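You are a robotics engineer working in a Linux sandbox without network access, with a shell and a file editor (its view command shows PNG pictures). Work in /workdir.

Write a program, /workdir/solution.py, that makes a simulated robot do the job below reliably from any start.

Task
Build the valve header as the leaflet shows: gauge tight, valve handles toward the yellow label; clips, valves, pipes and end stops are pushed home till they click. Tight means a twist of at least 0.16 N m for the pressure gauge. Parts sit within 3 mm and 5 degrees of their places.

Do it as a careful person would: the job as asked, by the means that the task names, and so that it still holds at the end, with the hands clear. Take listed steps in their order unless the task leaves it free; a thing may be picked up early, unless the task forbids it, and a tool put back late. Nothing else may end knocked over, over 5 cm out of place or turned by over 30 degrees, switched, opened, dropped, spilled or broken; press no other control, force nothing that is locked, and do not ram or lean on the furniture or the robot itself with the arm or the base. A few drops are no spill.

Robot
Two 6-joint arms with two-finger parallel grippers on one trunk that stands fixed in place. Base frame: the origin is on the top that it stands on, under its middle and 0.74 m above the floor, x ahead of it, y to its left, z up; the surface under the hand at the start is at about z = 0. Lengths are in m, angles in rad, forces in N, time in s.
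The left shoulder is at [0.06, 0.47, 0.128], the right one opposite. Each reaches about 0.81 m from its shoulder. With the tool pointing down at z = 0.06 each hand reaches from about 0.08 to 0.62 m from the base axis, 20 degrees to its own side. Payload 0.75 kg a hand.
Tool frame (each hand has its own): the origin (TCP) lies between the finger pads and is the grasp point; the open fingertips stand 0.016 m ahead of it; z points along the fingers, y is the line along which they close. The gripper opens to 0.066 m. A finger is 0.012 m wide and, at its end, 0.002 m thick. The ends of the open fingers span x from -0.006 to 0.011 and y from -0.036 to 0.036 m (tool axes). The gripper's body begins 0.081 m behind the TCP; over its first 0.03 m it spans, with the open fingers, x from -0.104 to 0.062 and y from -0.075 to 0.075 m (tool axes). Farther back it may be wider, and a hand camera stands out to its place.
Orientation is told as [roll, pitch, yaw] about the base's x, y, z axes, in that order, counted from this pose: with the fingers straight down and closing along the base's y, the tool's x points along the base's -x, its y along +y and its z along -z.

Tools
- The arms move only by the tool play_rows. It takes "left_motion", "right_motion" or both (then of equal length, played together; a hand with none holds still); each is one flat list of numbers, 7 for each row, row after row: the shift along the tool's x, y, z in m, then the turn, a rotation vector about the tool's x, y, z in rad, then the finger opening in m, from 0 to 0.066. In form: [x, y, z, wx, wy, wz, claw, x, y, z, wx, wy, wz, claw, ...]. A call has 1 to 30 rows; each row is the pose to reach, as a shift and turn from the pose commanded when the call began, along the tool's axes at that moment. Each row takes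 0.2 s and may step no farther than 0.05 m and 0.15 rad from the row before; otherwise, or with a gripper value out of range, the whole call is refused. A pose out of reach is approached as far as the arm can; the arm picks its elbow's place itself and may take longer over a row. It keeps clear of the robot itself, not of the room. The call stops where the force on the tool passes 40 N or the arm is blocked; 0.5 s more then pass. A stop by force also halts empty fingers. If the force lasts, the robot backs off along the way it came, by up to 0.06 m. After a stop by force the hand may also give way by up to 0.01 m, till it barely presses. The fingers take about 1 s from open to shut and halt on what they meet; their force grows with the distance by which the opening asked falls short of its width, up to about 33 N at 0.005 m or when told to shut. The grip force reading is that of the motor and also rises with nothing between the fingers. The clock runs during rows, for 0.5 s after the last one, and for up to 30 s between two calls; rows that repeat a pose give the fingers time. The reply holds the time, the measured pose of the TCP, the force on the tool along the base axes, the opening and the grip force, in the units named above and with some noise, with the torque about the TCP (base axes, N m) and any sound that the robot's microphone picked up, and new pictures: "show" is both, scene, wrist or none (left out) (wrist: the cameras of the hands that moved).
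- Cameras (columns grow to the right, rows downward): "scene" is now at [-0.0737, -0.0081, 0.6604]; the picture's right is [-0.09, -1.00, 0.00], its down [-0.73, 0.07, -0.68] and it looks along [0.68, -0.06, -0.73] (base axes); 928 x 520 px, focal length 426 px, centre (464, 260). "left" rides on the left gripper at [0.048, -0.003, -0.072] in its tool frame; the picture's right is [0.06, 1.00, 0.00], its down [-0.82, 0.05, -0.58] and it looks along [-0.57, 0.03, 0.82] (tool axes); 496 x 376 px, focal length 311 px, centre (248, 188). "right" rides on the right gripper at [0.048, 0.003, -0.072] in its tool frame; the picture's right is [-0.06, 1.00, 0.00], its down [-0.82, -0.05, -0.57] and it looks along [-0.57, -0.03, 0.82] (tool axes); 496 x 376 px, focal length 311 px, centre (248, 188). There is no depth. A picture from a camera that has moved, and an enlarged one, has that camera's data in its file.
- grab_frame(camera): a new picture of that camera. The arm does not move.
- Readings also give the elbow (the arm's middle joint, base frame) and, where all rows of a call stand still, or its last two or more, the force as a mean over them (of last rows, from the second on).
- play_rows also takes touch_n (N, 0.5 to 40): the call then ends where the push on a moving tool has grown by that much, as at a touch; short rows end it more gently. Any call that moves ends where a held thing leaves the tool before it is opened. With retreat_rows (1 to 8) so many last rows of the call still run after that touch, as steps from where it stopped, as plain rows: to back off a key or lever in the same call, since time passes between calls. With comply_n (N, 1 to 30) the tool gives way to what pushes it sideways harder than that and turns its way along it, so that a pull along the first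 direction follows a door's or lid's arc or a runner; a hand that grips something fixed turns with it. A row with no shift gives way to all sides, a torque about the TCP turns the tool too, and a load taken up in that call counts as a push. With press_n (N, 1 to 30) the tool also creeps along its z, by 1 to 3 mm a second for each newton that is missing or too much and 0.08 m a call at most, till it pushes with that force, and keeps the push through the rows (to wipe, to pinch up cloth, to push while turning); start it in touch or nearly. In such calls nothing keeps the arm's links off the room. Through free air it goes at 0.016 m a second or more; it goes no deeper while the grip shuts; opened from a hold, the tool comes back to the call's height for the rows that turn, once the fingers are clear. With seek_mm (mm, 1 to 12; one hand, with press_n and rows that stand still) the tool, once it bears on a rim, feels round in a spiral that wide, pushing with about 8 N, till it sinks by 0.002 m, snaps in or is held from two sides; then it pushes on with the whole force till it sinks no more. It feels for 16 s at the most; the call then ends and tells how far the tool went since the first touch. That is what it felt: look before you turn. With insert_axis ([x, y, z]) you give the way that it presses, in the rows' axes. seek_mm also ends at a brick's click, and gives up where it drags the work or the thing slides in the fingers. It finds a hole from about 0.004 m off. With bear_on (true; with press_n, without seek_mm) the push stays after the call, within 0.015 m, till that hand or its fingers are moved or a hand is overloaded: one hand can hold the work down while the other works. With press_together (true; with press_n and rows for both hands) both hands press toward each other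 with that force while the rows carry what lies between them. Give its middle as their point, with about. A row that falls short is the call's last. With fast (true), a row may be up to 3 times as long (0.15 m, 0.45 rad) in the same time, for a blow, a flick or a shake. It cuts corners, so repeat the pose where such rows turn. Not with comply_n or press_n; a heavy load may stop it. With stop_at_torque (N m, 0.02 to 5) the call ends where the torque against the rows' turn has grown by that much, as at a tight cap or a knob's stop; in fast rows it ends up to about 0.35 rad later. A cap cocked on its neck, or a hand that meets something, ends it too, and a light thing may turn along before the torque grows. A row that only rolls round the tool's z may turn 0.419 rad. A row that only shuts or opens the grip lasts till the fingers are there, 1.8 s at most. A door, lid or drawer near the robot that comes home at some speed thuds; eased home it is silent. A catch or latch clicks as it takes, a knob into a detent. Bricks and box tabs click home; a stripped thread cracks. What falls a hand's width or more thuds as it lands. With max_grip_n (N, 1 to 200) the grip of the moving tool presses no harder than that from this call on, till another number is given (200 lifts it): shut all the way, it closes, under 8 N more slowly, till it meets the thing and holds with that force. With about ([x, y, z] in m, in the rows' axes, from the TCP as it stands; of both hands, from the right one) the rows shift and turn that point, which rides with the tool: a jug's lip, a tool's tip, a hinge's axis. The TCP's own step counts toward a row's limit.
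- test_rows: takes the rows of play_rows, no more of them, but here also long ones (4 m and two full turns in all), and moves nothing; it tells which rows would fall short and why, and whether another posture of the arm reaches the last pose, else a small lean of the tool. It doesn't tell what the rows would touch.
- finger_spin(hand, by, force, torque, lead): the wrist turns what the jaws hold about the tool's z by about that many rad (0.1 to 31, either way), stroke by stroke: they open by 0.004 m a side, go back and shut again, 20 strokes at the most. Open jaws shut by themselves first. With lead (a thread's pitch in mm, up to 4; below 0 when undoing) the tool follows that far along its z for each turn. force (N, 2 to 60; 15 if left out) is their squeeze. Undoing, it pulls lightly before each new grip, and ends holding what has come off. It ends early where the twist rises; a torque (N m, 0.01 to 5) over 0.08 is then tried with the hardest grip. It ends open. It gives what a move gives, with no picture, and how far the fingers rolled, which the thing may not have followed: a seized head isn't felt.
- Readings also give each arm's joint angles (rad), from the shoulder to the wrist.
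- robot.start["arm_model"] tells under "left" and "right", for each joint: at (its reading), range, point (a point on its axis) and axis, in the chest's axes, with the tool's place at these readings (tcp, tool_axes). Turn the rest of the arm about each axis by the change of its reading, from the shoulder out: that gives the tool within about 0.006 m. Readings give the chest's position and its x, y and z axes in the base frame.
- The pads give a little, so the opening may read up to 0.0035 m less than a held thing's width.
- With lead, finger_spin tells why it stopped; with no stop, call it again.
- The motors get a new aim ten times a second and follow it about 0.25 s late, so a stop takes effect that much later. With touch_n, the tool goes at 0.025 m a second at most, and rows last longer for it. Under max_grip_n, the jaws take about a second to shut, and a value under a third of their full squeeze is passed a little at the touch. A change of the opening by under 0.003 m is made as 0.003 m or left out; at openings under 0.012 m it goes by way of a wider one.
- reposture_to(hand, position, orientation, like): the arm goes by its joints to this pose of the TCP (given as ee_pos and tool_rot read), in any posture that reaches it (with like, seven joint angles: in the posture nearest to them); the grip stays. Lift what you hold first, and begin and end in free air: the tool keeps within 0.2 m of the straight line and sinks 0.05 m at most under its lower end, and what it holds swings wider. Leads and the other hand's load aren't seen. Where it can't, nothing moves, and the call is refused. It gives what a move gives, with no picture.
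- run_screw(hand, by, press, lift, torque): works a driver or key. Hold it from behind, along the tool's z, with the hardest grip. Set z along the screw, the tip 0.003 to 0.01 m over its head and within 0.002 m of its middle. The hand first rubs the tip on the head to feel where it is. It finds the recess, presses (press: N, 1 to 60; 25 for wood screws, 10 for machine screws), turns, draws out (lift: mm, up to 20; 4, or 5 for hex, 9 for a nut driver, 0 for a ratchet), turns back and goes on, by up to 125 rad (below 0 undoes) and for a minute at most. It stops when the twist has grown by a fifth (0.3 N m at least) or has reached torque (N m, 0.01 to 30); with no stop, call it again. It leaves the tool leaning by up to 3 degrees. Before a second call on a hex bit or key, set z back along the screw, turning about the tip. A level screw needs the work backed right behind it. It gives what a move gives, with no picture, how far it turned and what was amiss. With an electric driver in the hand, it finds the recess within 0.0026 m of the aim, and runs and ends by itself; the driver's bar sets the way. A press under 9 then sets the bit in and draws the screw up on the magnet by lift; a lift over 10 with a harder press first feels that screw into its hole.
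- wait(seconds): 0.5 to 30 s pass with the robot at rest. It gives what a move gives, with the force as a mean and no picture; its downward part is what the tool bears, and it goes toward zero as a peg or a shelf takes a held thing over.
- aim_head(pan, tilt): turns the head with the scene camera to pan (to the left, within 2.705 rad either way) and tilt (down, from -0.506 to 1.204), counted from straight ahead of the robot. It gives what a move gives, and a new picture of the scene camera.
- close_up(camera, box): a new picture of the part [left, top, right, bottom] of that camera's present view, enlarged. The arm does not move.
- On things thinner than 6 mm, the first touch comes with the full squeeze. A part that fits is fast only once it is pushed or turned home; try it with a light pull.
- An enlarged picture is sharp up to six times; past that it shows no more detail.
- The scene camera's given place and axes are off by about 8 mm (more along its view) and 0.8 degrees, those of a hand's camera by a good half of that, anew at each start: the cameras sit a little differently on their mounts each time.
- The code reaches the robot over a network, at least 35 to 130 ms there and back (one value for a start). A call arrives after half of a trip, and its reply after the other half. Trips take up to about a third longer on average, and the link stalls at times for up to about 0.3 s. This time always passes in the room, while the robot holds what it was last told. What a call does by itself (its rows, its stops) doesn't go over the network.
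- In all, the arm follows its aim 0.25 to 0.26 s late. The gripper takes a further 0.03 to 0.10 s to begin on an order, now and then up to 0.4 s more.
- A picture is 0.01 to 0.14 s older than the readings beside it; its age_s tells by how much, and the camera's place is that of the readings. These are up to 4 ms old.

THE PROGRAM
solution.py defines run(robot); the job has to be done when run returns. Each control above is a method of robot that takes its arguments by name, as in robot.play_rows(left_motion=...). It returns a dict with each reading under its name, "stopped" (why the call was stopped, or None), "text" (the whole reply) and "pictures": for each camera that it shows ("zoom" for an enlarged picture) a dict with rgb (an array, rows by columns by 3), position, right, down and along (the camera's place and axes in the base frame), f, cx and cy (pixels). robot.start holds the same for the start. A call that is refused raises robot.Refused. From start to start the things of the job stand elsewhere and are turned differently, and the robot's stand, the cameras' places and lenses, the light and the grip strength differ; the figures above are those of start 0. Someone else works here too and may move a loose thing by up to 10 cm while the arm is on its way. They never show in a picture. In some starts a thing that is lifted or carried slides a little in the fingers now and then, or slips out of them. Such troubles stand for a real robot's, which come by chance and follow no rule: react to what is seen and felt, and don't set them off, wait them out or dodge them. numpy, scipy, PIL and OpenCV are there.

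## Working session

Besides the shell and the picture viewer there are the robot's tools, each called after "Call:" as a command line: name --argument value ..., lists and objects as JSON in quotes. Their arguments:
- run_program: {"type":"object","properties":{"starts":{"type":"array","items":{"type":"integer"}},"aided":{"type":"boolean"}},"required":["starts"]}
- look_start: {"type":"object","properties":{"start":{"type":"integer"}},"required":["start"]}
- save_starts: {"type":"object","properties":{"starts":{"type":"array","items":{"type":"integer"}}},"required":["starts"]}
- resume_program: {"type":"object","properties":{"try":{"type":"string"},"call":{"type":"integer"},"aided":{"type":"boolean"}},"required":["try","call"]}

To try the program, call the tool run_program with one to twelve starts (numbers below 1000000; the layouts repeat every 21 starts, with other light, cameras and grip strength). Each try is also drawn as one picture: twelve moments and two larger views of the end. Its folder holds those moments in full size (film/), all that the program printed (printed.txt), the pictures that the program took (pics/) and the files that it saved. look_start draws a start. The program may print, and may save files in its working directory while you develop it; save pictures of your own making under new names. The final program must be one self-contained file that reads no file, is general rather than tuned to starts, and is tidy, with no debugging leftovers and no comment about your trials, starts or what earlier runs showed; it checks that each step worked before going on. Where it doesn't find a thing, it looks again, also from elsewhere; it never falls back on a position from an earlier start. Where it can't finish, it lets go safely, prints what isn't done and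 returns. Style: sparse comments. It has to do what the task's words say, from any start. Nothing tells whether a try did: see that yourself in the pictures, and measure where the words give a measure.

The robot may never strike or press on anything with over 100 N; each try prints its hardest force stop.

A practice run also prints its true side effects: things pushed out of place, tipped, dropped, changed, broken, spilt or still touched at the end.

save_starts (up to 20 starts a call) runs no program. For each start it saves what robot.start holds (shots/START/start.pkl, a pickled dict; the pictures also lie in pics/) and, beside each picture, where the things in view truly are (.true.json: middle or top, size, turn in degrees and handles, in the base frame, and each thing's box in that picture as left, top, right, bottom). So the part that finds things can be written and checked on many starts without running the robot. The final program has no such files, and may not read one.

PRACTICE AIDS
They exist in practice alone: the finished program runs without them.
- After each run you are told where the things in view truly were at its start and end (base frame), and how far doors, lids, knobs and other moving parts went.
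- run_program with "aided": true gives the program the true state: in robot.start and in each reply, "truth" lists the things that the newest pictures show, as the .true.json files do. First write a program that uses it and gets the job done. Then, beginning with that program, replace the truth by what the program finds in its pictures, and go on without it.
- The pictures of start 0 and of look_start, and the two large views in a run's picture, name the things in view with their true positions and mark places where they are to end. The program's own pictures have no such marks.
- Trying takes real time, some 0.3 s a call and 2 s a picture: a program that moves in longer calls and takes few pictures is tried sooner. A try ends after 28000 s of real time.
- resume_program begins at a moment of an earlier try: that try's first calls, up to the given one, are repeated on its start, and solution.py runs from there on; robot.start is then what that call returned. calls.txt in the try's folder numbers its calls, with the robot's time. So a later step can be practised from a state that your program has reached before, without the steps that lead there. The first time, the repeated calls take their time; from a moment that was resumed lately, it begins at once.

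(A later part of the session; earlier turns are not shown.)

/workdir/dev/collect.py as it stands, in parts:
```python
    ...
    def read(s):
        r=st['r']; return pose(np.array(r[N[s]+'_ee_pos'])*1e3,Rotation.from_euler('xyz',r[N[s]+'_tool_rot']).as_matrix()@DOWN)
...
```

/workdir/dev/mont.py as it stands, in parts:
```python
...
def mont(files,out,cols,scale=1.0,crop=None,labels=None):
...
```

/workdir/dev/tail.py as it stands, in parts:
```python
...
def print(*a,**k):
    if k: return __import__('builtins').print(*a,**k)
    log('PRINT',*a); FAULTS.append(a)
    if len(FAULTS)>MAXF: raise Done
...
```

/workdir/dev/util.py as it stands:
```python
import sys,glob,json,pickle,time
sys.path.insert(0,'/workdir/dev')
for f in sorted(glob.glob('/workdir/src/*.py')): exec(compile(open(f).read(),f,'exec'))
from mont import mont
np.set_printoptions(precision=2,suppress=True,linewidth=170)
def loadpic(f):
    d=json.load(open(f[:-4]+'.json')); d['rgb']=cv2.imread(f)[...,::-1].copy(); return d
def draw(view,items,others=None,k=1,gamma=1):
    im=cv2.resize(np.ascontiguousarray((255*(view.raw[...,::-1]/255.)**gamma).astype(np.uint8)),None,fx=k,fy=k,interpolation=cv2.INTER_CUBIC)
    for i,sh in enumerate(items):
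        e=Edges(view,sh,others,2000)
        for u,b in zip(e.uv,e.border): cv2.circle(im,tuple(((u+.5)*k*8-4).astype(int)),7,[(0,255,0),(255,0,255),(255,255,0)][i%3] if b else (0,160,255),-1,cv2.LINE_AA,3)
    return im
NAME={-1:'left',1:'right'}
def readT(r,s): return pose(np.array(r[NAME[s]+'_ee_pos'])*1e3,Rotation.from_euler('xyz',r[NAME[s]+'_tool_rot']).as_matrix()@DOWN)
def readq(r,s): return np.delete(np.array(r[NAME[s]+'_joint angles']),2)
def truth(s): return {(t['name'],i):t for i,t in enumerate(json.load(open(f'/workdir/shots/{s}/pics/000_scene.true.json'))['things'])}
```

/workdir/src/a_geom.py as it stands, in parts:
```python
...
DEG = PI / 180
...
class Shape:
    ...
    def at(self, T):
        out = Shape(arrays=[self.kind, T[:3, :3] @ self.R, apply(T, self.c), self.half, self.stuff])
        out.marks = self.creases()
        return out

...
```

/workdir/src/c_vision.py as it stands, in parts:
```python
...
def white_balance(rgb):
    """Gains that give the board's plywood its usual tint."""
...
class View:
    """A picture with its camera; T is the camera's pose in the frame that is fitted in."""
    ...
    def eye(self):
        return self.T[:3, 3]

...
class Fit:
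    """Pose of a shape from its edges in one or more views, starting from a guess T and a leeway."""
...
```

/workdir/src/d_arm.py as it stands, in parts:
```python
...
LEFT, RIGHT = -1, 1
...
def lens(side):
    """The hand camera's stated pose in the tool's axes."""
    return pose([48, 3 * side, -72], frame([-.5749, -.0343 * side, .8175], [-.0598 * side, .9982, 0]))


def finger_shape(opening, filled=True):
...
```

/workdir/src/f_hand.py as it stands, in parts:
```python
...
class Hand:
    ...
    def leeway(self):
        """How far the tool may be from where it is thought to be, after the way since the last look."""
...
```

```bash
cd /workdir; W=120 dev/S 035 45
```

```text
== 035_start0
[263] plan gauge left w 22.5 firm True cost 0.1 z [ 0.  -1.9 -9.8] at [593.4 351.5  52. ] 0s
[274]  put True [417.6 129.8  76. ] z [ 0.3 -2.4 -9.7] 0s
[289]     seek 1.3 [-0.3 -1.8  2.8][-0.5 -0.4  0.2] F [ 3.4 -2.7  0.8]
[383] SAVED gauge 383 t=679 real=900 robot=841
[383] plan blue valve right w 62.0 firm False cost 19.3 z [  0.2  -0.1 -10. ] at [ 286.  -201.9   11.6] 4s
[393]  put False [ 393.8 -450.4   12. ] z [ -0.8   0.4 -10. ] 5s
[401] plan blue valve right w 37.3 firm True cost 9.5 z [-1.3 -4.8 -8.7] at [ 399.6 -419.2   12.1] 4s
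[411]  put False [ 402. -420.    0.] z [-2.5  8.3 -5. ] 4s
[419] plan blue valve right w 37.3 firm True cost 3.1 z [-1.8 -5.7 -8. ] at [ 398.8 -418.8   30.6] 0s
[429]  put True [417.   75.5  73.5] z [ 1.7  5.9 -7.9] 0s
[450] SAVED blue valve 450 t=805 real=1053 robot=966
[450] plan white valve right w 62.0 firm False cost 24.4 z [ 2.6  6.2 -7.4] at [619.2 -67.5  26. ] 4s
[460]  put False [ 480.6 -456.7   12. ] z [ 5.  -4.8 -7.2] 4s
[468] plan white valve right w 37.3 firm True cost 9.1 z [ 4.4  4.3 -7.9] at [ 462.7 -480.5   12.1] 3s
[478]  put False [ 298.3 -479.     0. ] z [-1.7 -7.7 -6.1] 4s
[486] plan white valve right w 37.3 firm True cost 0.6 z [ 3.6  3.4 -8.7] at [ 300.  -480.    31.2] 0s
[496]  put True [416.5  20.5  73.5] z [ 1.4  4.7 -8.7] 0s
[535] PRINT white valve: it does not go in
[536]  put False [ 538.1 -399.5    0. ] z [ 3.7  5.5 -7.5] 4s
[544] plan white valve right w 37.3 firm True cost 0.5 z [ 2.7  4.3 -8.6] at [ 541.  -399.2   32.5] 0s
[554]  put True [416.5  20.5  73.5] z [ 1.4  4.8 -8.7] 0s
[571] SAVED white valve 571 t=1003 real=1321 robot=1199
[571] plan red valve right w 37.3 firm True cost 14.8 z [ 0.5  2.5 -9.7] at [ 591.3 -245.1   25.5] 4s
[582]  put False [ 429.9 -449.4   12. ] z [-0.6  2.5 -9.7] 4s
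[590] plan red valve right w 37.3 firm True cost 9.2 z [ 1.3 -4.8 -8.7] at [ 420.8 -419.5   11.6] 4s
[600]  put False [ 422. -420.    0.] z [-2.5  8.3 -5. ] 4s
[608] plan red valve right w 37.3 firm True cost 0.2 z [-1.  -3.6 -9.3] at [ 420.4 -419.2   30.8] 0s
[618]  put True [416.  -34.5  73.5] z [ 1.   3.7 -9.2] 0s
[649] PRINT red valve: it does not go in
[650]  put False [ 578.1 -239.5   14. ] z [ 2.9  4.6 -8.4] 5s
[658] plan red valve right w 37.3 firm True cost 0.2 z [ 2.   3.3 -9.2] at [ 578.9 -239.3   45.9] 0s
[668]  put True [416.  -34.5  73.5] z [ 1.   3.9 -9.2] 0s
[680]     seek 1.3 [0.5 0.8 2.8][ 0.4 -0.4 -0.1] F [6.5 6.8 2.3]
[702] PRINT red valve: it does not go in
[703]  put False [ 538.1 -399.5    0. ] z [ 4.7  5.4 -7. ] 5s
[711] plan red valve right w 37.3 firm True cost 0.2 z [ 2.1  3.3 -9.2] at [ 541.  -399.6   31.8] 0s
[721]  put True [416.  -34.5  73.5] z [ 1.1  3.8 -9.2] 0s
[749]     seek 1.3 [-0.5  1.8  3.5][ 0.5 -0.4 -0.2] F [-3.  -3.2 -4.5]
[752] PRINT red valve: it does not go in
[753]  put False [ 578.1 -239.5   14. ] z [ 3.7  4.7 -8. ] 5s
[761] plan red valve right w 37.3 firm True cost 0.2 z [ 2.   3.4 -9.2] at [ 580.8 -239.3   46.6] 0s
[771]  put True [416.  -34.5  73.5] z [ 1.   3.7 -9.2] 0s
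[804] PRINT red valve: it does not go in
[804] DONE
[804] END t=1367 real=1872 robot=1692
== 035_start1
[212] plan gauge left w 22.5 firm True cost 0.3 z [-3.8 -0.  -9.3] at [420.  480.1  38.8] 0s
[222]  put True [416.5  29.1  76. ] z [ 0.1 -3.9 -9.2] 0s
[331] SAVED gauge 331 t=568 real=761 robot=697
[331] plan blue valve right w 37.3 firm True cost 14.8 z [ 1.1 -0.7 -9.9] at [ 300.1 -278.1   21.7] 4s
[342]  put False [ 523.3 -500.6   12. ] z [-1.8  1.7 -9.7] 5s
[350] plan blue valve right w 37.3 firm True cost 9.6 z [ 3.6 -3.5 -8.7] at [ 499.9 -479.7   10.9] 4s
[360]  put False [ 501.9 -480.5    0. ] z [-0.   8.7 -5. ] 4s
[368] plan blue valve right w 37.3 firm True cost 0.2 z [-2.  -3.2 -9.3] at [ 500.2 -479.9   30.5] 0s
[378]  put True [416.1 -25.2  73.5] z [ 1.3  3.7 -9.2] 0s
[415] PRINT blue valve: it does not go in
[416]  put False [ 578.3 -339.    14. ] z [ 3.9  2.9 -8.8] 4s
[424] plan blue valve right w 37.3 firm True cost 0.2 z [ 2.8  2.7 -9.2] at [ 580.1 -339.3   46.3] 0s
[434]  put True [416.1 -25.2  73.5] z [ 1.2  3.7 -9.2] 0s
[460]     seek 1.3 [0.3 0.8 3.4][ 0.6 -0.6 -0. ] F [5.9 5.6 1.8]
[477] PRINT blue valve: it does not go in
[478]  put False [ 578.3 -339.    14. ] z [ 3.5  3.4 -8.7] 4s
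[486] plan blue valve right w 37.3 firm True cost 0.2 z [ 2.9  2.7 -9.2] at [ 580.7 -340.3   46.7] 0s
[496]  put True [416.1 -25.2  73.5] z [ 1.1  3.6 -9.2] 0s
[532] PRINT blue valve: it does not go in
[533]  put False [ 578.3 -339.    14. ] z [ 3.  3. -9.] 4s
[541] plan blue valve right w 37.3 firm True cost 0.2 z [ 2.8  2.7 -9.2] at [ 580.6 -340.    46.4] 0s
[551]  put True [416.1 -25.2  73.5] z [ 1.3  3.8 -9.2] 0s
[571]     seek 1.3 [-0.8  0.3  5.4][ 0.6 -0.3 -0. ] F [-1.  -1.9 -2.1]
[572]     seek 2.4 [-0.5  1.   3.6][ 0.5 -0.3  0. ] F [6.8 6.1 2.9]
[589] PRINT blue valve: it does not go in
[590]  put False [ 578.3 -339.    14. ] z [ 3.9  3.1 -8.7] 4s
[598] plan blue valve right w 37.3 firm True cost 0.2 z [ 2.8  2.7 -9.2] at [ 581.  -339.1   46.8] 0s
[608]  put True [416.1 -25.2  73.5] z [ 1.3  3.8 -9.2] 0s
[623]     seek 1.3 [-1.   0.5  4.5][ 0.3 -0.5 -0.3] F [-1.9 -2.9 -1.3]
[624]     seek 2.4 [-0.9  0.6  3.5][ 0.5 -0.4 -0.2] F [-1.8 -2.9 -3.2]
[655] PRINT blue valve: it does not go in
[656]  put False [ 578.1 -339.5   14. ] z [ 3.2  4.6 -8.3] 5s
[664] plan blue valve right w 37.3 firm True cost 0.2 z [ 2.1  3.3 -9.2] at [ 580.6 -339.5   46.7] 0s
[674]  put True [416.1 -25.2  73.5] z [ 1.   3.7 -9.2] 0s
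[704] PRINT blue valve: it does not go in
[705]  put False [ 578.3 -339.    14. ] z [ 3.7  3.  -8.8] 4s
[713] plan blue valve right w 37.3 firm True cost 0.2 z [ 2.8  2.7 -9.2] at [ 581.  -339.    46.5] 0s
[723]  put True [416.1 -25.2  73.5] z [ 1.1  3.5 -9.3] 0s
[756] PRINT blue valve: it does not go in
[757]  put False [ 578.3 -339.    14. ] z [ 2.8  2.6 -9.3] 4s
[765] plan blue valve right w 37.3 firm True cost 0.2 z [ 2.9  2.7 -9.2] at [ 581.  -339.3   46.5] 0s
[775]  put True [416.1 -25.2  73.5] z [ 1.4  3.8 -9.2] 0s
[817] PRINT blue valve: it does not go in
[817] DONE
[817] END t=1277 real=1957 robot=1785
== 035_start18
[30] SAVED prep 30 t=54 real=67 robot=46
[30] plan header right w 15.8 firm True cost 6.3 z [ 3.7  5.9 -7.2] at [579.8  18.4  31.9] 0s
[41]  put True [411.    1.5  57.5] z [ 1.8  6.8 -7.1] 0s
[61] SAVED header 61 t=96 real=118 robot=93
[61] plan first clip left w 45.0 firm True cost 0.7 z [ 1.3 -1.3 -9.8] at [613.8 240.9  26.3] 0s
[71]  put True [411.8 126.8  58.5] z [ -0.1  -0.  -10. ] 0s
[80]     seek 1.3 [ 0.5 -1.1  9.5][-0.8 -0.8  0.1] F [-4.5  3.6  3.3]
[81]     seek 2.4 [ 0.5 -1.2  9.5][-1.  -0.8  0.3] F [ 2.8 -2.2  4.1]
[82]     seek 3.5 [ 0.7 -0.3  9.5][-1.  -0.9  0.4] F [ 1.1 -0.1  3.9]
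[93]     seek 1.3 [ 1.  -0.5  9. ][-0.9 -0.8  0.1] F [-0.6  2.6  6.4]
[94]     seek 2.4 [ 1.  -0.9  9. ][-0.9 -0.9  0.2] F [ 4.6 -2.5  6.9]
[95]     seek 3.5 [ 0.9 -1.   9. ][-0.9 -1.   0.5] F [1.3 0.2 6.7]
[109]     seek 1.3 [ 1.2 -1.6  9.5][-1.  -0.7  0.1] F [ 3.2 -1.6  5.3]
[110]     seek 2.4 [ 1.1 -1.6  9.6][-1.1 -1.1  0. ] F [-1.7  1.7  3.1]
[111]     seek 3.5 [ 0.9 -0.3  9.6][-1.3 -1.1  0.5] F [0.  0.4 3.1]
[113] PRINT first clip: it does not go in
[114]  put False [540. 400.   0.] z [ 0.7 -1.  -9.9] 1s
[122] plan first clip left w 45.0 firm True cost 0.6 z [ -0.  -0. -10.] at [538.9 399.6  10.7] 0s
[125] PRINT first clip: the first clip is not to be seen
[131] plan first clip left w 45.0 firm True cost 0.0 z [ -0.1  -0.  -10. ] at [547.  396.5  12.1] 0s
[134] PRINT first clip: the first clip does not lie as thought
[140] plan first clip left w 45.0 firm True cost 1.4 z [ 1.8 -3.4 -9.2] at [547.  396.6  12.2] 0s
[143] PRINT first clip: the first clip is not to be seen
[149] plan first clip left w 45.0 firm True cost 1.8 z [ 1.8 -3.3 -9.2] at [547.  396.5  12.2] 0s
[152] PRINT first clip: the first clip does not lie as thought
[158] plan first clip left w 45.0 firm True cost 3.2 z [ -0.1  -0.  -10. ] at [547.  396.5  12.2] 0s
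[161] PRINT first clip: the first clip does not lie as thought
[167] plan first clip left w 45.0 firm True cost 3.2 z [ -0.1  -0.  -10. ] at [547.1 396.6  12.1] 0s
[170] PRINT first clip: the first clip is not to be seen
[176] plan first clip left w 45.0 firm True cost 4.7 z [ 1.8 -3.4 -9.2] at [547.  396.5  12.1] 0s
[179] PRINT first clip: the first clip is not to be seen
[185] plan first clip left w 45.0 firm True cost 4.8 z [ 2.7 -4.9 -8.3] at [547.  396.5  12.2] 0s
[188] PRINT first clip: the first clip does not lie as thought
[188] DONE
[188] END t=332 real=387 robot=335
== 035_start19
[445]     seek 1.3 [-0.5  0.6  3.4][ 0.4 -0.4 -0.1] F [2.8 3.2 0.9]
[474]     seek 1.3 [-0.1  0.5  3.9][ 0.4 -0.3 -0.3] F [ 4.2  3.5 -0.2]
[477] PRINT blue valve: it does not go in
[478]  put False [ 625.9 -397.2   12. ] z [ 3.  -1.9 -9.3] 4s
[486] plan blue valve right w 37.3 firm True cost 2.1 z [ 4.5 -2.4 -8.6] at [ 603.7 -380.1   13.2] 0s
[496]  put True [426.3  75.5  73.5] z [ 2.7  8.3 -4.9] 0s
[505]     seek 1.3 [-0.6  0.8  3.8][ 0.3 -0.6 -0. ] F [ 1.5  1.5 -0.5]
[517]     seek 1.3 [-0.6  0.9  3.6][ 0.6 -0.5 -0.3] F [ 5.1  4.6 -0.7]
[529]     seek 1.3 [-1.   0.5  4.4][ 0.5 -0.4  0.2] F [ 1.7  1.4 -1. ]
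[532] PRINT blue valve: it does not go in
[533]  put False [ 600.6 -503.3   12. ] z [ 2.3 -1.6 -9.6] 4s
[541] plan blue valve right w 37.3 firm True cost 1.2 z [ 4.3 -4.3 -7.9] at [ 581.6 -479.4   13.2] 0s
[552]  put True [426.3  75.5  73.5] z [ 2.1  7.7 -6.1] 0s
[564]     seek 1.3 [0.1 0.5 3.3][ 0.4 -0.3 -0.2] F [7.  6.7 1.4]
[576]     seek 1.3 [-0.2  0.9  4.1][ 0.3 -0.5 -0.2] F [-1.2 -1.3 -1.8]
[590] PRINT blue valve: it does not go in
[591]  put False [ 625.9 -397.2   12. ] z [ 3.3 -1.4 -9.3] 5s
[600] plan blue valve right w 37.3 firm True cost 2.1 z [ 4.4 -2.5 -8.6] at [ 599.9 -378.5   13.4] 0s
[610]  put True [426.3  75.5  73.5] z [ 2.6  8.3 -4.9] 0s
[622]     seek 1.3 [-0.9  0.3  3.6][ 0.1 -0.3  0.1] F [-1.   0.3 -2.1]
[637]     seek 1.3 [-0.1  0.7  3.9][ 0.4 -0.3 -0. ] F [ 2.   2.1 -0.1]
[646]     seek 1.3 [-0.9  1.   3.5][ 0.3 -0.3  0.1] F [ 3.2  4.8 -0.2]
[649] PRINT blue valve: it does not go in
[650]  put False [ 600.6 -503.3   12. ] z [ 2.6 -2.  -9.5] 5s
[658] plan blue valve right w 37.3 firm True cost 1.2 z [ 4.3 -4.3 -7.9] at [ 581.3 -480.9   13. ] 0s
[668]  put True [426.3  75.5  73.5] z [ 2.1  7.7 -6.1] 0s
[680]     seek 1.3 [-0.2  0.6  3.5][ 0.2 -0.3 -0.3] F [-5.1 -6.4 -2.6]
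[692]     seek 1.3 [-0.1  1.3  3.1][ 0.5 -0.3 -0.1] F [ 0.7  1.2 -2.2]
[707]     seek 1.3 [0.2 0.3 3.4][ 0.4 -0.3 -0.4] F [ 1.4  0.3 -1.9]
[710] PRINT blue valve: it does not go in
[711]  put False [ 625.9 -397.2   12. ] z [ 3.4 -1.3 -9.3] 5s
[719] plan blue valve right w 37.3 firm True cost 2.1 z [ 4.4 -2.5 -8.6] at [ 600.5 -378.9   12.7] 0s
[729]  put True [426.3  75.5  73.5] z [ 2.5  8.3 -4.9] 0s
[744]     seek 1.3 [-0.3  0.5  3. ][ 0.2  0.1 -0.5] F [ 2.7  3.5 -2.4]
[756]     seek 1.3 [-0.3 -0.1  3.6][ 0.3 -0.5  0.1] F [2.1 2.6 0.7]
[768]     seek 1.3 [-0.3  0.4  3.1][ 0.5 -0.2 -0. ] F [ 3.1  5.  -1.3]
[771] PRINT blue valve: it does not go in
[772]  put False [ 600.6 -503.3   12. ] z [ 2.3 -1.9 -9.5] 4s
[780] plan blue valve right w 37.3 firm True cost 1.2 z [ 4.3 -4.3 -7.9] at [ 580.8 -480.2   12.9] 0s
[790]  put True [426.3  75.5  73.5] z [ 2.1  7.7 -6. ] 0s
[807]     seek 1.3 [-0.4 -0.   3.7][ 0.5 -0.5  0. ] F [ 1.4  2.2 -0.7]
[816]     seek 1.3 [-0.6 -0.1  3.7][ 0.2 -0.4  0.1] F [ 0.3  0.5 -2.3]
[819] PRINT blue valve: it does not go in
[819] DONE
[819] END t=1397 real=2138 robot=1993
```

```bash
cd /workdir && sed -n '/^\[378\]  put True/,/^\[415\] PRINT/p' runs/035_start1/log.txt | cut -c1-200 | grep -v "fits"; echo; sed -n '/^\[429\]  put True/,/^\[450\] SAVED/p' runs/035_start0/log.txt | cut -c1-200 | grep -v fits
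```

```text
[378]  put True [416.1 -25.2  73.5] z [ 1.3  3.7 -9.2] 0s
[381]   grip 0.46 w36.1 [ 0.1  0.  -0.3][ 0.1 -0.1 -0.1] true[431. -16. 137.] 89.0 1
[382]   locate right 0.41 n309 [ 1.5 -0.4  0.1][ 0.  -0.4 -0.2]
[383]     slide [-0.8  0.6  0.1][0.2 0.  0.1] F [3.3 4.5 0. ] load 0.4
[385]   held 0.47 off [-1.5 -0.7 -0.4] tilt [ 0.  -0.4] yaw -0.6 dgrip [-0.  -0.   0.1][-0.2  0.1  0.4] true[430. -17. 127.] 90.0 0
[386]     slide [-0.7 -0.3  0.1][-0.2  0.3 -0. ] F [-0.8  0.  -0.9] load 0.4
[388]   held 0.47 off [-1.3 -1.2 -0.7] tilt [0.4 0. ] yaw -0.8 dgrip [ 0.1 -0.  -0. ][-0.   0.   0.2] true[430. -17. 126.] 90.0 0
[389]     slide [1.1 0.7 0.4][-0.  -0.2  0.1] F [ 3.9  4.9 -0.9] load 0.4
[391]   held 0.49 off [ 0.6 -0.3 -0.2] tilt [-0.2 -0.1] yaw -0.4 dgrip [-0. -0. -0.][ 0. -0. -0.] true[432. -16. 127.] 90.0 1
[392]     slide [-0.2 -1.  -2.6][-0.3  0.1 -0.2] F [ 2.2  2.5 -1.3] load 0.4
[393]     slide [ 0.1 -0.1  4.4][ 0.3 -0.1  0. ] F [7.9 7.2 4.6] load 0.4
[394]     slide [0.1 0.9 7.9][ 0.6 -0.1 -0.1] F [0.2 1.  2. ] load 0.4
[395]     slide [-0.8 -1.4 -2.1][-0.2  0.2 -0.3] F [ 0.7  0.8 -3.3] load 0.4
[396]   grip 0.47 w36.1 [-0.4  0.3 -0.3][ 0.3 -1.  -1.8] true[430. -17. 129.] 90.0 0
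[397]     slide [-0.3 -0.  -1.2][-0.2  0.   0.2] F [ 2.4  1.9 -1.6] load 0.4
[399]   held 0.48 off [-0.8 -0.  -2. ] tilt [0.3 0. ] yaw 0.0 dgrip [0. 0. 0.][ 0.1  0.  -0.3] true[430. -17. 125.] 89.0 0
[400]     slide [1.6 0.2 0. ][ 0.1 -0.1 -0.2] F [8.2 9.8 0.9] load 0.4
[401]     slide [0.2 0.1 3.7][ 0.4 -0.1  0.3] F [5.9 5.4 2.9] load 0.4
[402]     slide [0.2 0.6 8.3][ 0.8 -0.3  0. ] F [6.  6.3 6.7] load 0.4
[403]     slide [-0.6  0.6  1.4][0.2 0.  0.2] F [6.9 7.2 0.1] load 0.4
[404]   grip 0.48 w36.1 [-0.3  0.1 -0.2][-0.2 -0.8  0.1] true[430. -17. 132.] 89.0 1
[405]     slide [ 0.  -0.7  4.9][ 0.2 -0.5  0.1] F [-1.2 -1.5 -1.6] load 0.4
[407]   held 0.47 off [-0.1 -0.1  4.3] tilt [-0.2 -0.6] yaw -0.5 dgrip [ 0. -0.  0.][ 0.   0.1 -0. ] true[431. -18. 131.] 88.0 1
[408]     slide [ 0.5 -0.2  1.7][ 0.1 -0.  -0.1] F [ 0.1 -0.4 -0.7] load 0.4
[410]   held 0.47 off [ 0.4 -0.7  1. ] tilt [-0.2 -0.1] yaw -0.9 dgrip [-0.  0. -0.][-0.2 -0.1  0.4] true[431. -18. 128.] 88.0 1
[411]     slide [0.  0.9 0.7][ 0.1  0.  -0.1] F [6.3 5.3 1. ] load 0.4
[412]     slide [0.2 0.5 2.1][ 0.2 -0.   0.3] F [-2.3 -2.1 -0.7] load 0.4
[413]     slide [0.6 0.8 7.3][ 0.7 -0.3  0.1] F [ 0.7 -0.1  4.1] load 0.4
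[414]     slide [-0.1  0.3 -1.7][ 0.   0.1 -0.2] F [ 3.1  3.8 -1.1] load 0.4
[415]   grip 0.47 w36.1 [-3.7 -0.8 -1.2][ 1.8 -4.1 -2.4] true[431. -16. 129.] 89.0 0
[415] PRINT blue valve: it does not go in

[429]  put True [417.   75.5  73.5] z [ 1.7  5.9 -7.9] 0s
[432]   grip 0.43 w36.4 [ 0.  -0.1 -0.2][ 0.1 -0.1  0.1] true[433.  81. 139.] 88.0 0
[433]   locate right 0.44 n218 [-0.  -0.1  0.9][0.2 0.1 0.5]
[434]     slide [ 0.6 -0.2  1.7][ 0.1  0.1 -0.2] F [6.3 8.2 0.9] load 0.4
[436]   held 0.42 off [-0.1  1.   3. ] tilt [0.5 0.1] yaw -0.3 dgrip [-0.1 -0.  -0. ][ 0.1 -0.1 -0.1] true[433.  82. 130.] 88.0 0
[437]     slide [ 0.7 -0.4 -1.6][-0.2  0.2  0.3] F [ 4.7  6.4 -0.8] load 0.4
[439]   held 0.41 off [ 0.3 -0.1 -2.6] tilt [-0.1  0.2] yaw -0.9 dgrip [0.1 0.1 0. ][-0.4  0.1  0.4] true[433.  81. 125.] 88.0 0
[440]     slide [-1.3 -1.  -0.7][-0.3  0.1  0.1] F [-4.3 -7.  -3.9] load 0.4
[441]     slide [ 0.2 -1.   3.9][ 0.3 -0.1 -0. ] F [-4.3 -5.6 -0.7] load 0.4
[442]     slide [0.1 0.3 6.7][ 0.6 -0.2 -0. ] F [-7.  -8.9 -2.8] load 0.4
[443]     bear 7.0 [ 0.2 -0.1 -0.5][-0.1  0.1 -0. ] F [ 5.4  5.5 11.8] 
[444]    ! play_rows  ['heard: snap']
[444]     bear 14.724137931034482 [ 0.1 -0.1 -4.5][-0.2  0.3 -0.1] F [-3.5 -5.3 14.8] snap
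[445]     bear 0 [-0.5 -0.2  0.2][-0.3  0.1  0.2] F [-10.2 -12.2  -5.7] snap
[446]     jaws 49.9 -> 50.4 0.1
[447]     slide [0.8 0.6 1.3][ 0.4 -0.1 -0.1] F [ 3.4  3.2 -0.9] load 0.0
[450] SAVED blue valve 450 t=805 real=1053 robot=966
```

```bash
cd /workdir && sed -n '/^\[61\] plan/,/^\[140\] plan/p' runs/035_start18/log.txt | cut -c1-190 | grep -v "slide\|seek"; cd runs/035_start18; python3 ../../dev/mont.py ../../view/a.png 4 .8 o0066_spot.jpg o0071_grip0.jpg o0077_heldA0.jpg o0077_heldB0.jpg o0089_heldA0.jpg o0124_loc0.jpg o0125_spot.jpg o0134_spot.jpg; ls | head -60 | tr '\n' ' '
```

```text
[61] plan first clip left w 45.0 firm True cost 0.7 z [ 1.3 -1.3 -9.8] at [613.8 240.9  26.3] 0s
[63]   locate left 0.17 n298 [-0.7 -0.5 -1. ][ 0.1  0.1 -0.1]
[64]   spot first clip 0.32 [-8.5  0.3 -0.1][ 0.1 -0.1 -0.5]
[66]   locate left 0.15 n112 [-0.4 -0.1 -1.4][ 0.  -0.1 -0. ]
[67]   spot first clip 0.36 [0.9 1.  0.1][0.4 0.2 0.2]
[69]     jaws 0 -> 44.8 33.0
[71]   grip 0.24 w44.8 [ 1.  -0.   1.8][ 0.4 11.   0.3] true[628. 242.  46.] 136.0 0
[71]  put True [411.8 126.8  58.5] z [ -0.1  -0.  -10. ] 0s
[73]   grip 0.31 w44.8 [-1.2  0.3 -0.3][-0.6 -6.3 -0.4] true[433. 119.  93.] 90.0 10
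[74]   locate left 0.14 n197 [-0.   0.2  0. ][0. 0. 0.]
[77]   held 0.33 off [ 0.5 -0.3 -2.9] tilt [-0.3 -0.9] yaw -0.4 dgrip [-0.3 -0.1  0.1][ 0.1 -1.1 -0. ] true[433. 120.  82.] 90.0 3
[77]      fits [0.33, 0.09, 0.34, 0.12] [array([-0.6,  1.9,  1.5]), array([ 0.1,  0.3, -0.2]), array([-1.1, -3.2, -1.6])]
[84]   grip 0.35 w44.8 [-0.1 -0.1  0. ][ 0.2 -0.3  0.2] true[434. 119.  88.] 91.0 2
[87]   held 0.34 off [-1.6  0.5 -0.1] tilt [ 0.1 -0. ] yaw -0.5 dgrip [ 0.1  0.  -0.1][-0. -0. -0.] true[431. 121.  85.] 90.0 2
[87]      fits [0.34, 0.05, 0.37, 0.15] [array([0.3, 2.1, 0.9]), array([ 0.2,  0. , -0.2]), array([-1.2, -4.3, -1.8])]
[90]   held 0.35 off [-0.2 -0.  -0.1] tilt [-0.2  0.1] yaw -0.6 dgrip [-0.1 -0.   0.1][ 0.  -0.   0.1] true[432. 120.  85.] 90.0 2
[90]      fits [0.35, 0.08, 0.36, 0.13] [array([-2.4,  1.2,  1.9]), array([ 0.2,  0. , -0.2]), array([-1.8, -3.7, -2.4])]
[97]   grip 0.35 w44.8 [ 0.1  0.2 -0.1][-0.4  0.3 -0.3] true[433. 120.  87.] 91.0 1
[100]   held 0.33 off [ 1.4 -4.6  0. ] tilt [0.4 0.4] yaw -0.3 dgrip [-0. -0. -0.][ 0.1 -0.1  0. ] true[432. 120.  84.] 90.0 2
[100]      fits [0.33, 0.1, 0.37, 0.21] [array([-2.6,  1.2,  2.2]), array([ 0.5, -0.4, -0. ]), array([ 1.9, -4.9,  1. ])]
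[103]   held 0.33 off [-1.3  4.  -2.3] tilt [-0.6 -0.4] yaw -0.7 dgrip [0. 0. 0.][-0.   0.1  0. ] true[431. 124.  82.] 90.0 3
[103]      fits [0.33, 0.13, 0.37, 0.13] [array([-2.7,  1.6,  2.1]), array([ 0.4, -0.4,  0. ]), array([-0.5, -1.6, -0.8])]
[106]   held 0.33 off [-0.8 -0.9 -1. ] tilt [ 0.2 -0.5] yaw -0.6 dgrip [-0.1 -0.  -0.3][-0.1 -0.7  0.2] true[432. 119.  84.] 90.0 2
[106]      fits [0.33, 0.08, 0.36, 0.12] [array([-2.4,  1.2,  2.1]), array([ 0.5, -0.4, -0.1]), array([-1.3, -2.9, -1.7])]
[113]   grip 0.35 w44.8 [0.2 0.1 0.2][-0.2  1.1 -0.3] true[434. 118.  88.] 91.0 1
[113] PRINT first clip: it does not go in
[114]  put False [540. 400.   0.] z [ 0.7 -1.  -9.9] 1s
[116]   grip 0.34 w44.8 [-0.2  0.1 -0.1][-0.2 -0.9 -0.4] true[562. 398.  33.] 120.0 3
[117]   locate left 0.24 n13 [-0.2  0.   0. ][ 0.  0. -0.]
[120]     bear 0 [-0.4  0.2  0.1][ 0.1  0.1 -0.1] F [-1.1 -0.4 -2. ] 
[121]     jaws 58.3 -> 58.6 0.0
[122] plan first clip left w 45.0 firm True cost 0.6 z [ -0.  -0. -10.] at [538.9 399.6  10.7] 0s
[124]   locate left 0.22 n209 [ 0.5  6.1 -3.7][ 0.2 -0.4 -0.2]
[125]   spot first clip 0.10 [ 8.2 -4.1  0. ][ 0.2 -0.2 -0.7]
[125] PRINT first clip: the first clip is not to be seen
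[126]     jaws 70.6 -> 65.6 0.0
[131] plan first clip left w 45.0 firm True cost 0.0 z [ -0.1  -0.  -10. ] at [547.  396.5  12.1] 0s
[133]   locate left 0.18 n157 [-0.2  0.3 -0.9][-0.  -0.2  0.1]
[134]   spot first clip 0.34 [-8.3 11.   9.7][78.5 44.2 -0.3]
[134] PRINT first clip: the first clip does not lie as thought
[135]     jaws 68.7 -> 65.6 0.0
[140] plan first clip left w 45.0 firm True cost 1.4 z [ 1.8 -3.4 -9.2] at [547.  396.6  12.2] 0s
calls.txt film film.png log.txt o0000_bench.jpg o0022_loc0.jpg o0029_loc0.jpg o0032_loc0.jpg o0033_spot.jpg o0035_loc0.jpg o0036_spot.jpg o0041_grip0.jpg o0043_grip0.jpg o0044_loc0.jpg o0047_heldA0.jpg o0047_heldB0.jpg o0050_heldA0.jpg o0050_heldB0.jpg o0053_heldA0.jpg o0053_heldB0.jpg o0063_loc0.jpg o0064_spot.jpg o0066_loc0.jpg o0067_spot.jpg o0071_grip0.jpg o0073_grip0.jpg o0074_loc0.jpg o0077_heldA0.jpg o0077_heldB0.jpg o0084_grip0.jpg o0087_heldA0.jpg o0087_heldB0.jpg o0090_heldA0.jpg o0090_heldB0.jpg o0097_grip0.jpg o0100_heldA0.jpg o0100_heldB0.jpg o0103_heldA0.jpg o0103_heldB0.jpg o0106_heldA0.jpg o0106_heldB0.jpg o0113_grip0.jpg o0116_grip0.jpg o0117_loc0.jpg o0124_loc0.jpg o0125_spot.jpg o0133_loc0.jpg o0134_spot.jpg o0142_loc0.jpg o0151_loc0.jpg o0152_spot.jpg o0160_loc0.jpg o0161_spot.jpg o0169_loc0.jpg o0170_spot.jpg o0178_loc0.jpg o0187_loc0.jpg o0188_spot.jpg pics printed.txt 
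```

View /workdir/view/a.png

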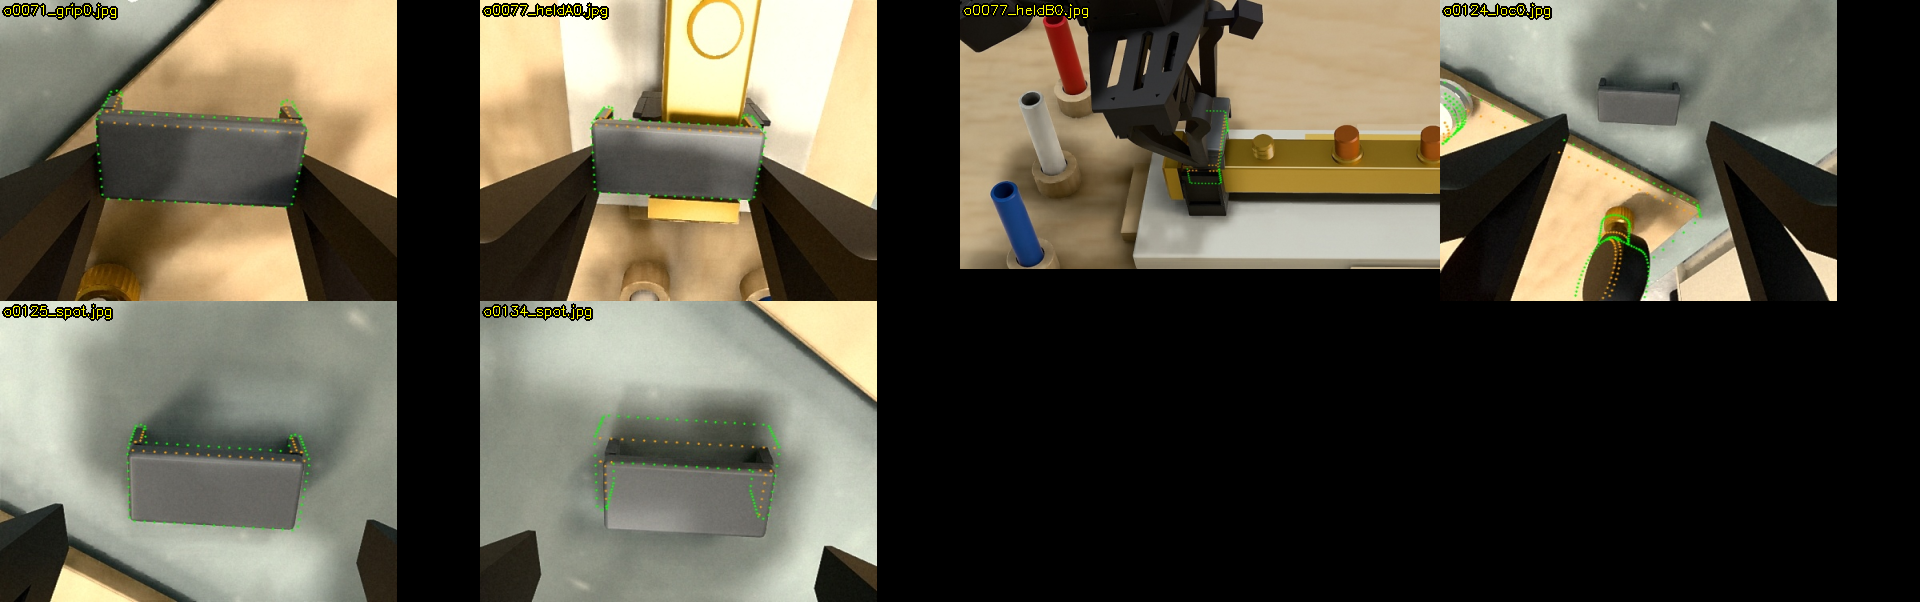

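```bash
cd /workdir && head -32 runs/035_start18/log.txt | cut -c1-190; cd runs/035_start18; ls pics | grep png | head -30 | tr '\n' ' '; python3 ../../dev/mont.py ../../view/a.png 3 1 pics/0[01]*_left.png pics/02[0-2]*_left.png o0022_loc0.jpg o0063_loc0.jpg o0074_loc0.jpg
```

```text
[8]   ends blue valve 0.48 0.38 lead 0.10 [-7.9 -5.2 -3.2]
[9]   ends white valve 0.45 0.39 lead 0.07 [ 9.1 -4.2  0.1]
[10]   ends red valve 0.52 0.48 lead 0.04 [-9.4  3.5  0.1]
[16] mount [411.    1.5  14. ] clutter [array([185.6,  76.9, 135.8]), array([289.9, 450.5,   1.5])]
[16]   header (array([579.8,  18.4,  31.9]), array([ 0.2,  0.1, 10. ]))
[16]   blue pipe (array([356.7, 237.3,  56.5]), array([ 0., -0., 10.]))
[16]   white pipe (array([432.1, 236.7,  56.5]), array([-0. , -0.1, 10. ]))
[16]   red pipe (array([505.8, 236. ,  56.5]), array([-0.1, -0.1, 10. ]))
[16]   blue valve (array([ 293.2, -247.9,   20.9]), array([-7.9, -5.2, -3.2]))
[16]   white valve (array([ 436.8, -282. ,   25.8]), array([ 9.1, -4.2,  0.1]))
[16]   red valve (array([ 527.1, -285.7,   25.7]), array([-9.4,  3.5,  0.1]))
[16]   gauge (array([584.6, 309.8,  52.4]), array([-0.4,  0.1, 10. ]))
[16]   first clip (array([613.8, 240.9,  26.3]), array([ 0.1, -0. , 10. ]))
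[16]   second clip (array([ 591.2, -208.3,   26.2]), array([ 0. , -0.1, 10. ]))
[16]   blue stop (array([ 516.6, -369.5,   10.6]), array([ 0.1, -0. , 10. ]))
[16]   white stop (array([457.9, 343. ,  24.6]), array([ 0., -0., 10.]))
[16]   red stop (array([ 645.1, -290.9,   11.1]), array([ 0.5,  0. , 10. ]))
[22]   locate left 0.42 n282 [-15.9   6.1   4.7][ 1.9 -0.3 -1.4]
[22]   locate left 0.38 n353 [-0.7 -0.1 -4.8][ 1.1 -0.7  0. ]
[22]   locate left 0.42 n255 [ 0.4 -2.1  0.5][-0.4 -0.2 -0.1]
[22] lens left [0. 0. 0.][0. 0. 0.] [ 1.5 -0.5  0.7 -2.5  1.  -0.2] [-9.1  1.4  0.8]
[29]   locate right 0.44 n249 [-15.2   2.5   0.2][0.5 1.1 1.9]
[29]   locate right 0.42 n318 [ 3.  -1.6  0.4][ 0.1 -0.9 -0.1]
[29]   locate right 0.52 n226 [-0.7  0.1  0.1][ 0.2 -0.1  0. ]
[29] lens right [-3.4 -2.8 -1.8][ 0.2 -0.2  0. ] [ 0.2 -0.5  0.5  1.2 -0.  -2. ] [-8.5  0.2 -1.2]
[30] SAVED prep 30 t=54 real=67 robot=46
[30] plan header right w 15.8 firm True cost 6.3 z [ 3.7  5.9 -7.2] at [579.8  18.4  31.9] 0s
[32]   locate right 0.24 n31 [ 0.9 -0.6 -0.6][ 0.1 -0.1 -0.1]
[33]   spot header 0.59 [4.  1.4 0. ][ 0.8 -0.5  0.6]
[34]     slide [-0.5  0.3  1.8][ 0.   0.2 -0.2] F [-1.3 -0.5  0.5] load 0.0
[35]   locate right 0.13 n8 [ 0.3 -0.3 -0.5][ 0.2 -0.1 -0. ]
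[36]   spot header 0.75 [ 0.4  0.6 -0.1][ 0.6 -0.1 -0.1]
000_left.png 000_right.png 000_scene.png 003_scene.png 004_zoom.png 005_zoom.png 006_zoom.png 007_zoom.png 008_zoom.png 009_zoom.png 011_zoom.png 012_zoom.png 013_zoom.png 014_zoom.png 016_zoom.png 017_zoom.png 018_zoom.png 021_left.png 023_left.png 026_left.png 030_right.png 033_right.png 035_right.png 040_right.png 041_zoom.png 043_right.png 044_zoom.png 050_zoom.png 053_zoom.png 054_right.png 
```

View /workdir/view/a.png

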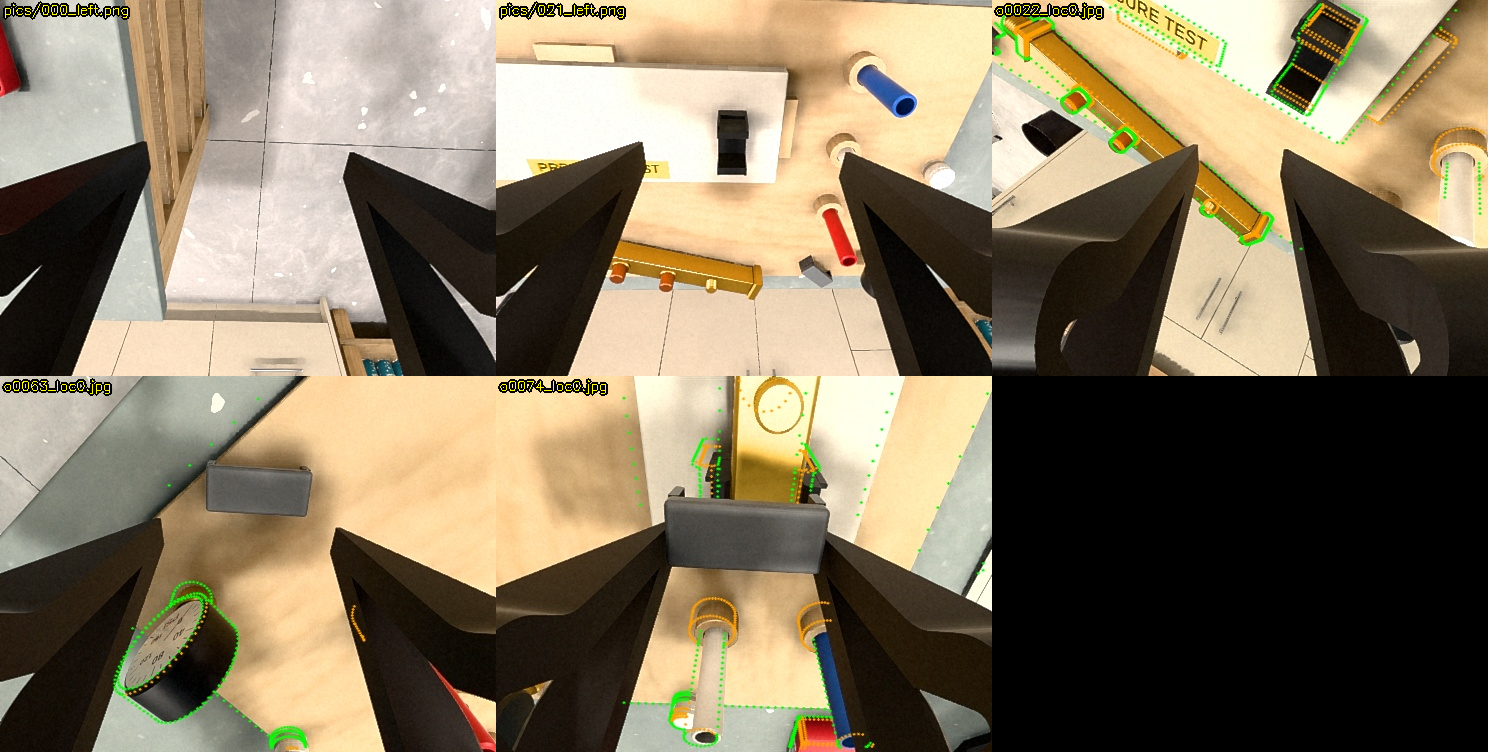

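```bash
cd /workdir && cat > dev/t.py <<'E'
exec(open('/workdir/dev/util.py').read())
pics=[loadpic(f'runs/035_start18/pics/{n}_left.png') for n in ('021','023','026')]
gain=white_balance(np.concatenate([p['rgb'] for p in pics])); print(gain,pics[0]['f'])
ims=[]
for p,w in zip(pics,(66,44,28)):
    v=View(p,gain); v.T=lens(LEFT)
    for S in (leeway(4,.3),leeway(4,.3),leeway(6,.5),leeway(6,.5)):
        f=Fit([v],finger_shape(w,False),np.eye(4),S); print(w,'%.2f'%f.score,f.count,(f.S@f.x)[:3],(f.S@f.x)[3:]/DEG)
    ims.append(draw(v,[finger_shape(w,False),finger_shape(w,False).at(f.T)],gamma=.6))
mont(ims,'view/a.png',3,1.2)
E
python3 dev/t.py; grep -h "lens" runs/03*/log.txt runs/02*/log.txt | cut -c1-70 | sort -u
```

```text
[1.01 1.04 1.  ] 311.2
66 0.22 185 [-7.15  0.28  3.58] [-0.    0.04 -0.11]
66 0.22 185 [-7.15  0.28  3.59] [-0.    0.04 -0.1 ]
66 0.22 185 [-7.16  0.26  3.64] [-0.05  0.07 -0.16]
66 0.22 185 [-7.16  0.26  3.64] [-0.05  0.07 -0.15]
44 0.23 199 [-7.11  0.26  3.47] [ 0.01  0.03 -0.02]
44 0.23 199 [-7.11  0.26  3.48] [ 0.02  0.03 -0.02]
44 0.23 199 [-7.13  0.26  3.54] [-0.    0.06 -0.04]
44 0.23 199 [-7.13  0.25  3.54] [-0.01  0.06 -0.04]
28 0.24 196 [-7.28  0.26  3.85] [-0.04  0.03  0.03]
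28 0.24 196 [-7.27  0.25  3.83] [-0.04  0.03  0.03]
28 0.24 196 [-7.33  0.28  3.98] [-0.05  0.05  0.06]
28 0.24 196 [-7.34  0.28  4.02] [-0.05  0.05  0.06]
[0] lens left [ 0.7 -0.9  1.1][ 0.   0.3 -0.1] [0.8 0.1 0.  0.1 1.  0.
[0] lens left [-2.1 -2.8  2. ][-0.1  0.3 -0.2] [ 0.9  0.5 -0.9 -3.1 -0
[0] lens left [-6.6 -4.3  2.6][-0.   0.1 -0.2] [-0.6 -0.1 -0.3  2.1  2
[0] lens right [ 4.4 -3.3 -0.1][0.5 0.2 0.2] [ 1.   0.4 -0.1 -3.1 -1.2
[0] lens right [-2.7  3.8  2.7][-0.   0.3 -0.1] [-0.  -0.3  0.4 -0.3  
[0] lens right [-4.   2.6  1.8][-0.   0.1  0. ] [-1.   0.2 -0.5  2.3  
[22] lens left [ 0.7 -1.   1.1][ 0.   0.3 -0.1] [ 0.9  0.2 -0.   0.1  
[22] lens left [ 0.7 -1.   1.1][ 0.   0.3 -0.1] [0.8 0.1 0.  0.1 1.1 0
[22] lens left [ 3.3  1.7 -3.6][0.1 0.  0.4] [ 0.3  0.2 -0.4  0.9 -1.1
[22] lens left [-2.1 -2.8  2. ][-0.1  0.3 -0.2] [ 0.8  0.3 -0.7 -3.  -
[22] lens left [-2.9  0.5 -3.8][-0.  -0.1 -0.1] [ 0.7 -0.   0.2  1.3 -
[22] lens left [-2.9  0.6 -3.7][-0.  -0.1 -0.1] [ 0.6 -0.   0.2  1.4 -
[22] lens left [-6.6 -4.3  2.5][-0.   0.1 -0.1] [-0.6 -0.2 -0.2  2.1  
[22] lens left [0. 0. 0.][0. 0. 0.] [ 1.5 -0.5  0.7 -2.5  1.  -0.2] [-
[29] lens right [ 4.4 -3.3 -0.1][0.4 0.2 0.2] [ 1.   0.5 -0.1 -3.1 -1.
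[29] lens right [ 7.8 -0.4 -4.8][-0.  -0.1  0.3] [-0.4 -0.1  0.3  0.3 
[29] lens right [ 7.8 -0.4 -4.8][-0.  -0.1  0.3] [-0.4 -0.2  0.4  0.3 
[29] lens right [-2.   3.9 -1.5][ 0.1 -0.   0.2] [-1.  -0.2 -0.   3.  
[29] lens right [-2.7  3.8  2.7][-0.   0.4 -0.1] [-0.1 -0.2  0.  -0.3 
[29] lens right [-2.7  3.8  2.8][-0.   0.3 -0.1] [-0.1 -0.3  0.4 -0.3 
[29] lens right [-3.4 -2.8 -1.8][ 0.2 -0.2  0. ] [ 0.2 -0.5  0.5  1.2 
[29] lens right [-4.   2.6  1.8][-0.   0.1  0. ] [-1.   0.2 -0.5  2.3 
```

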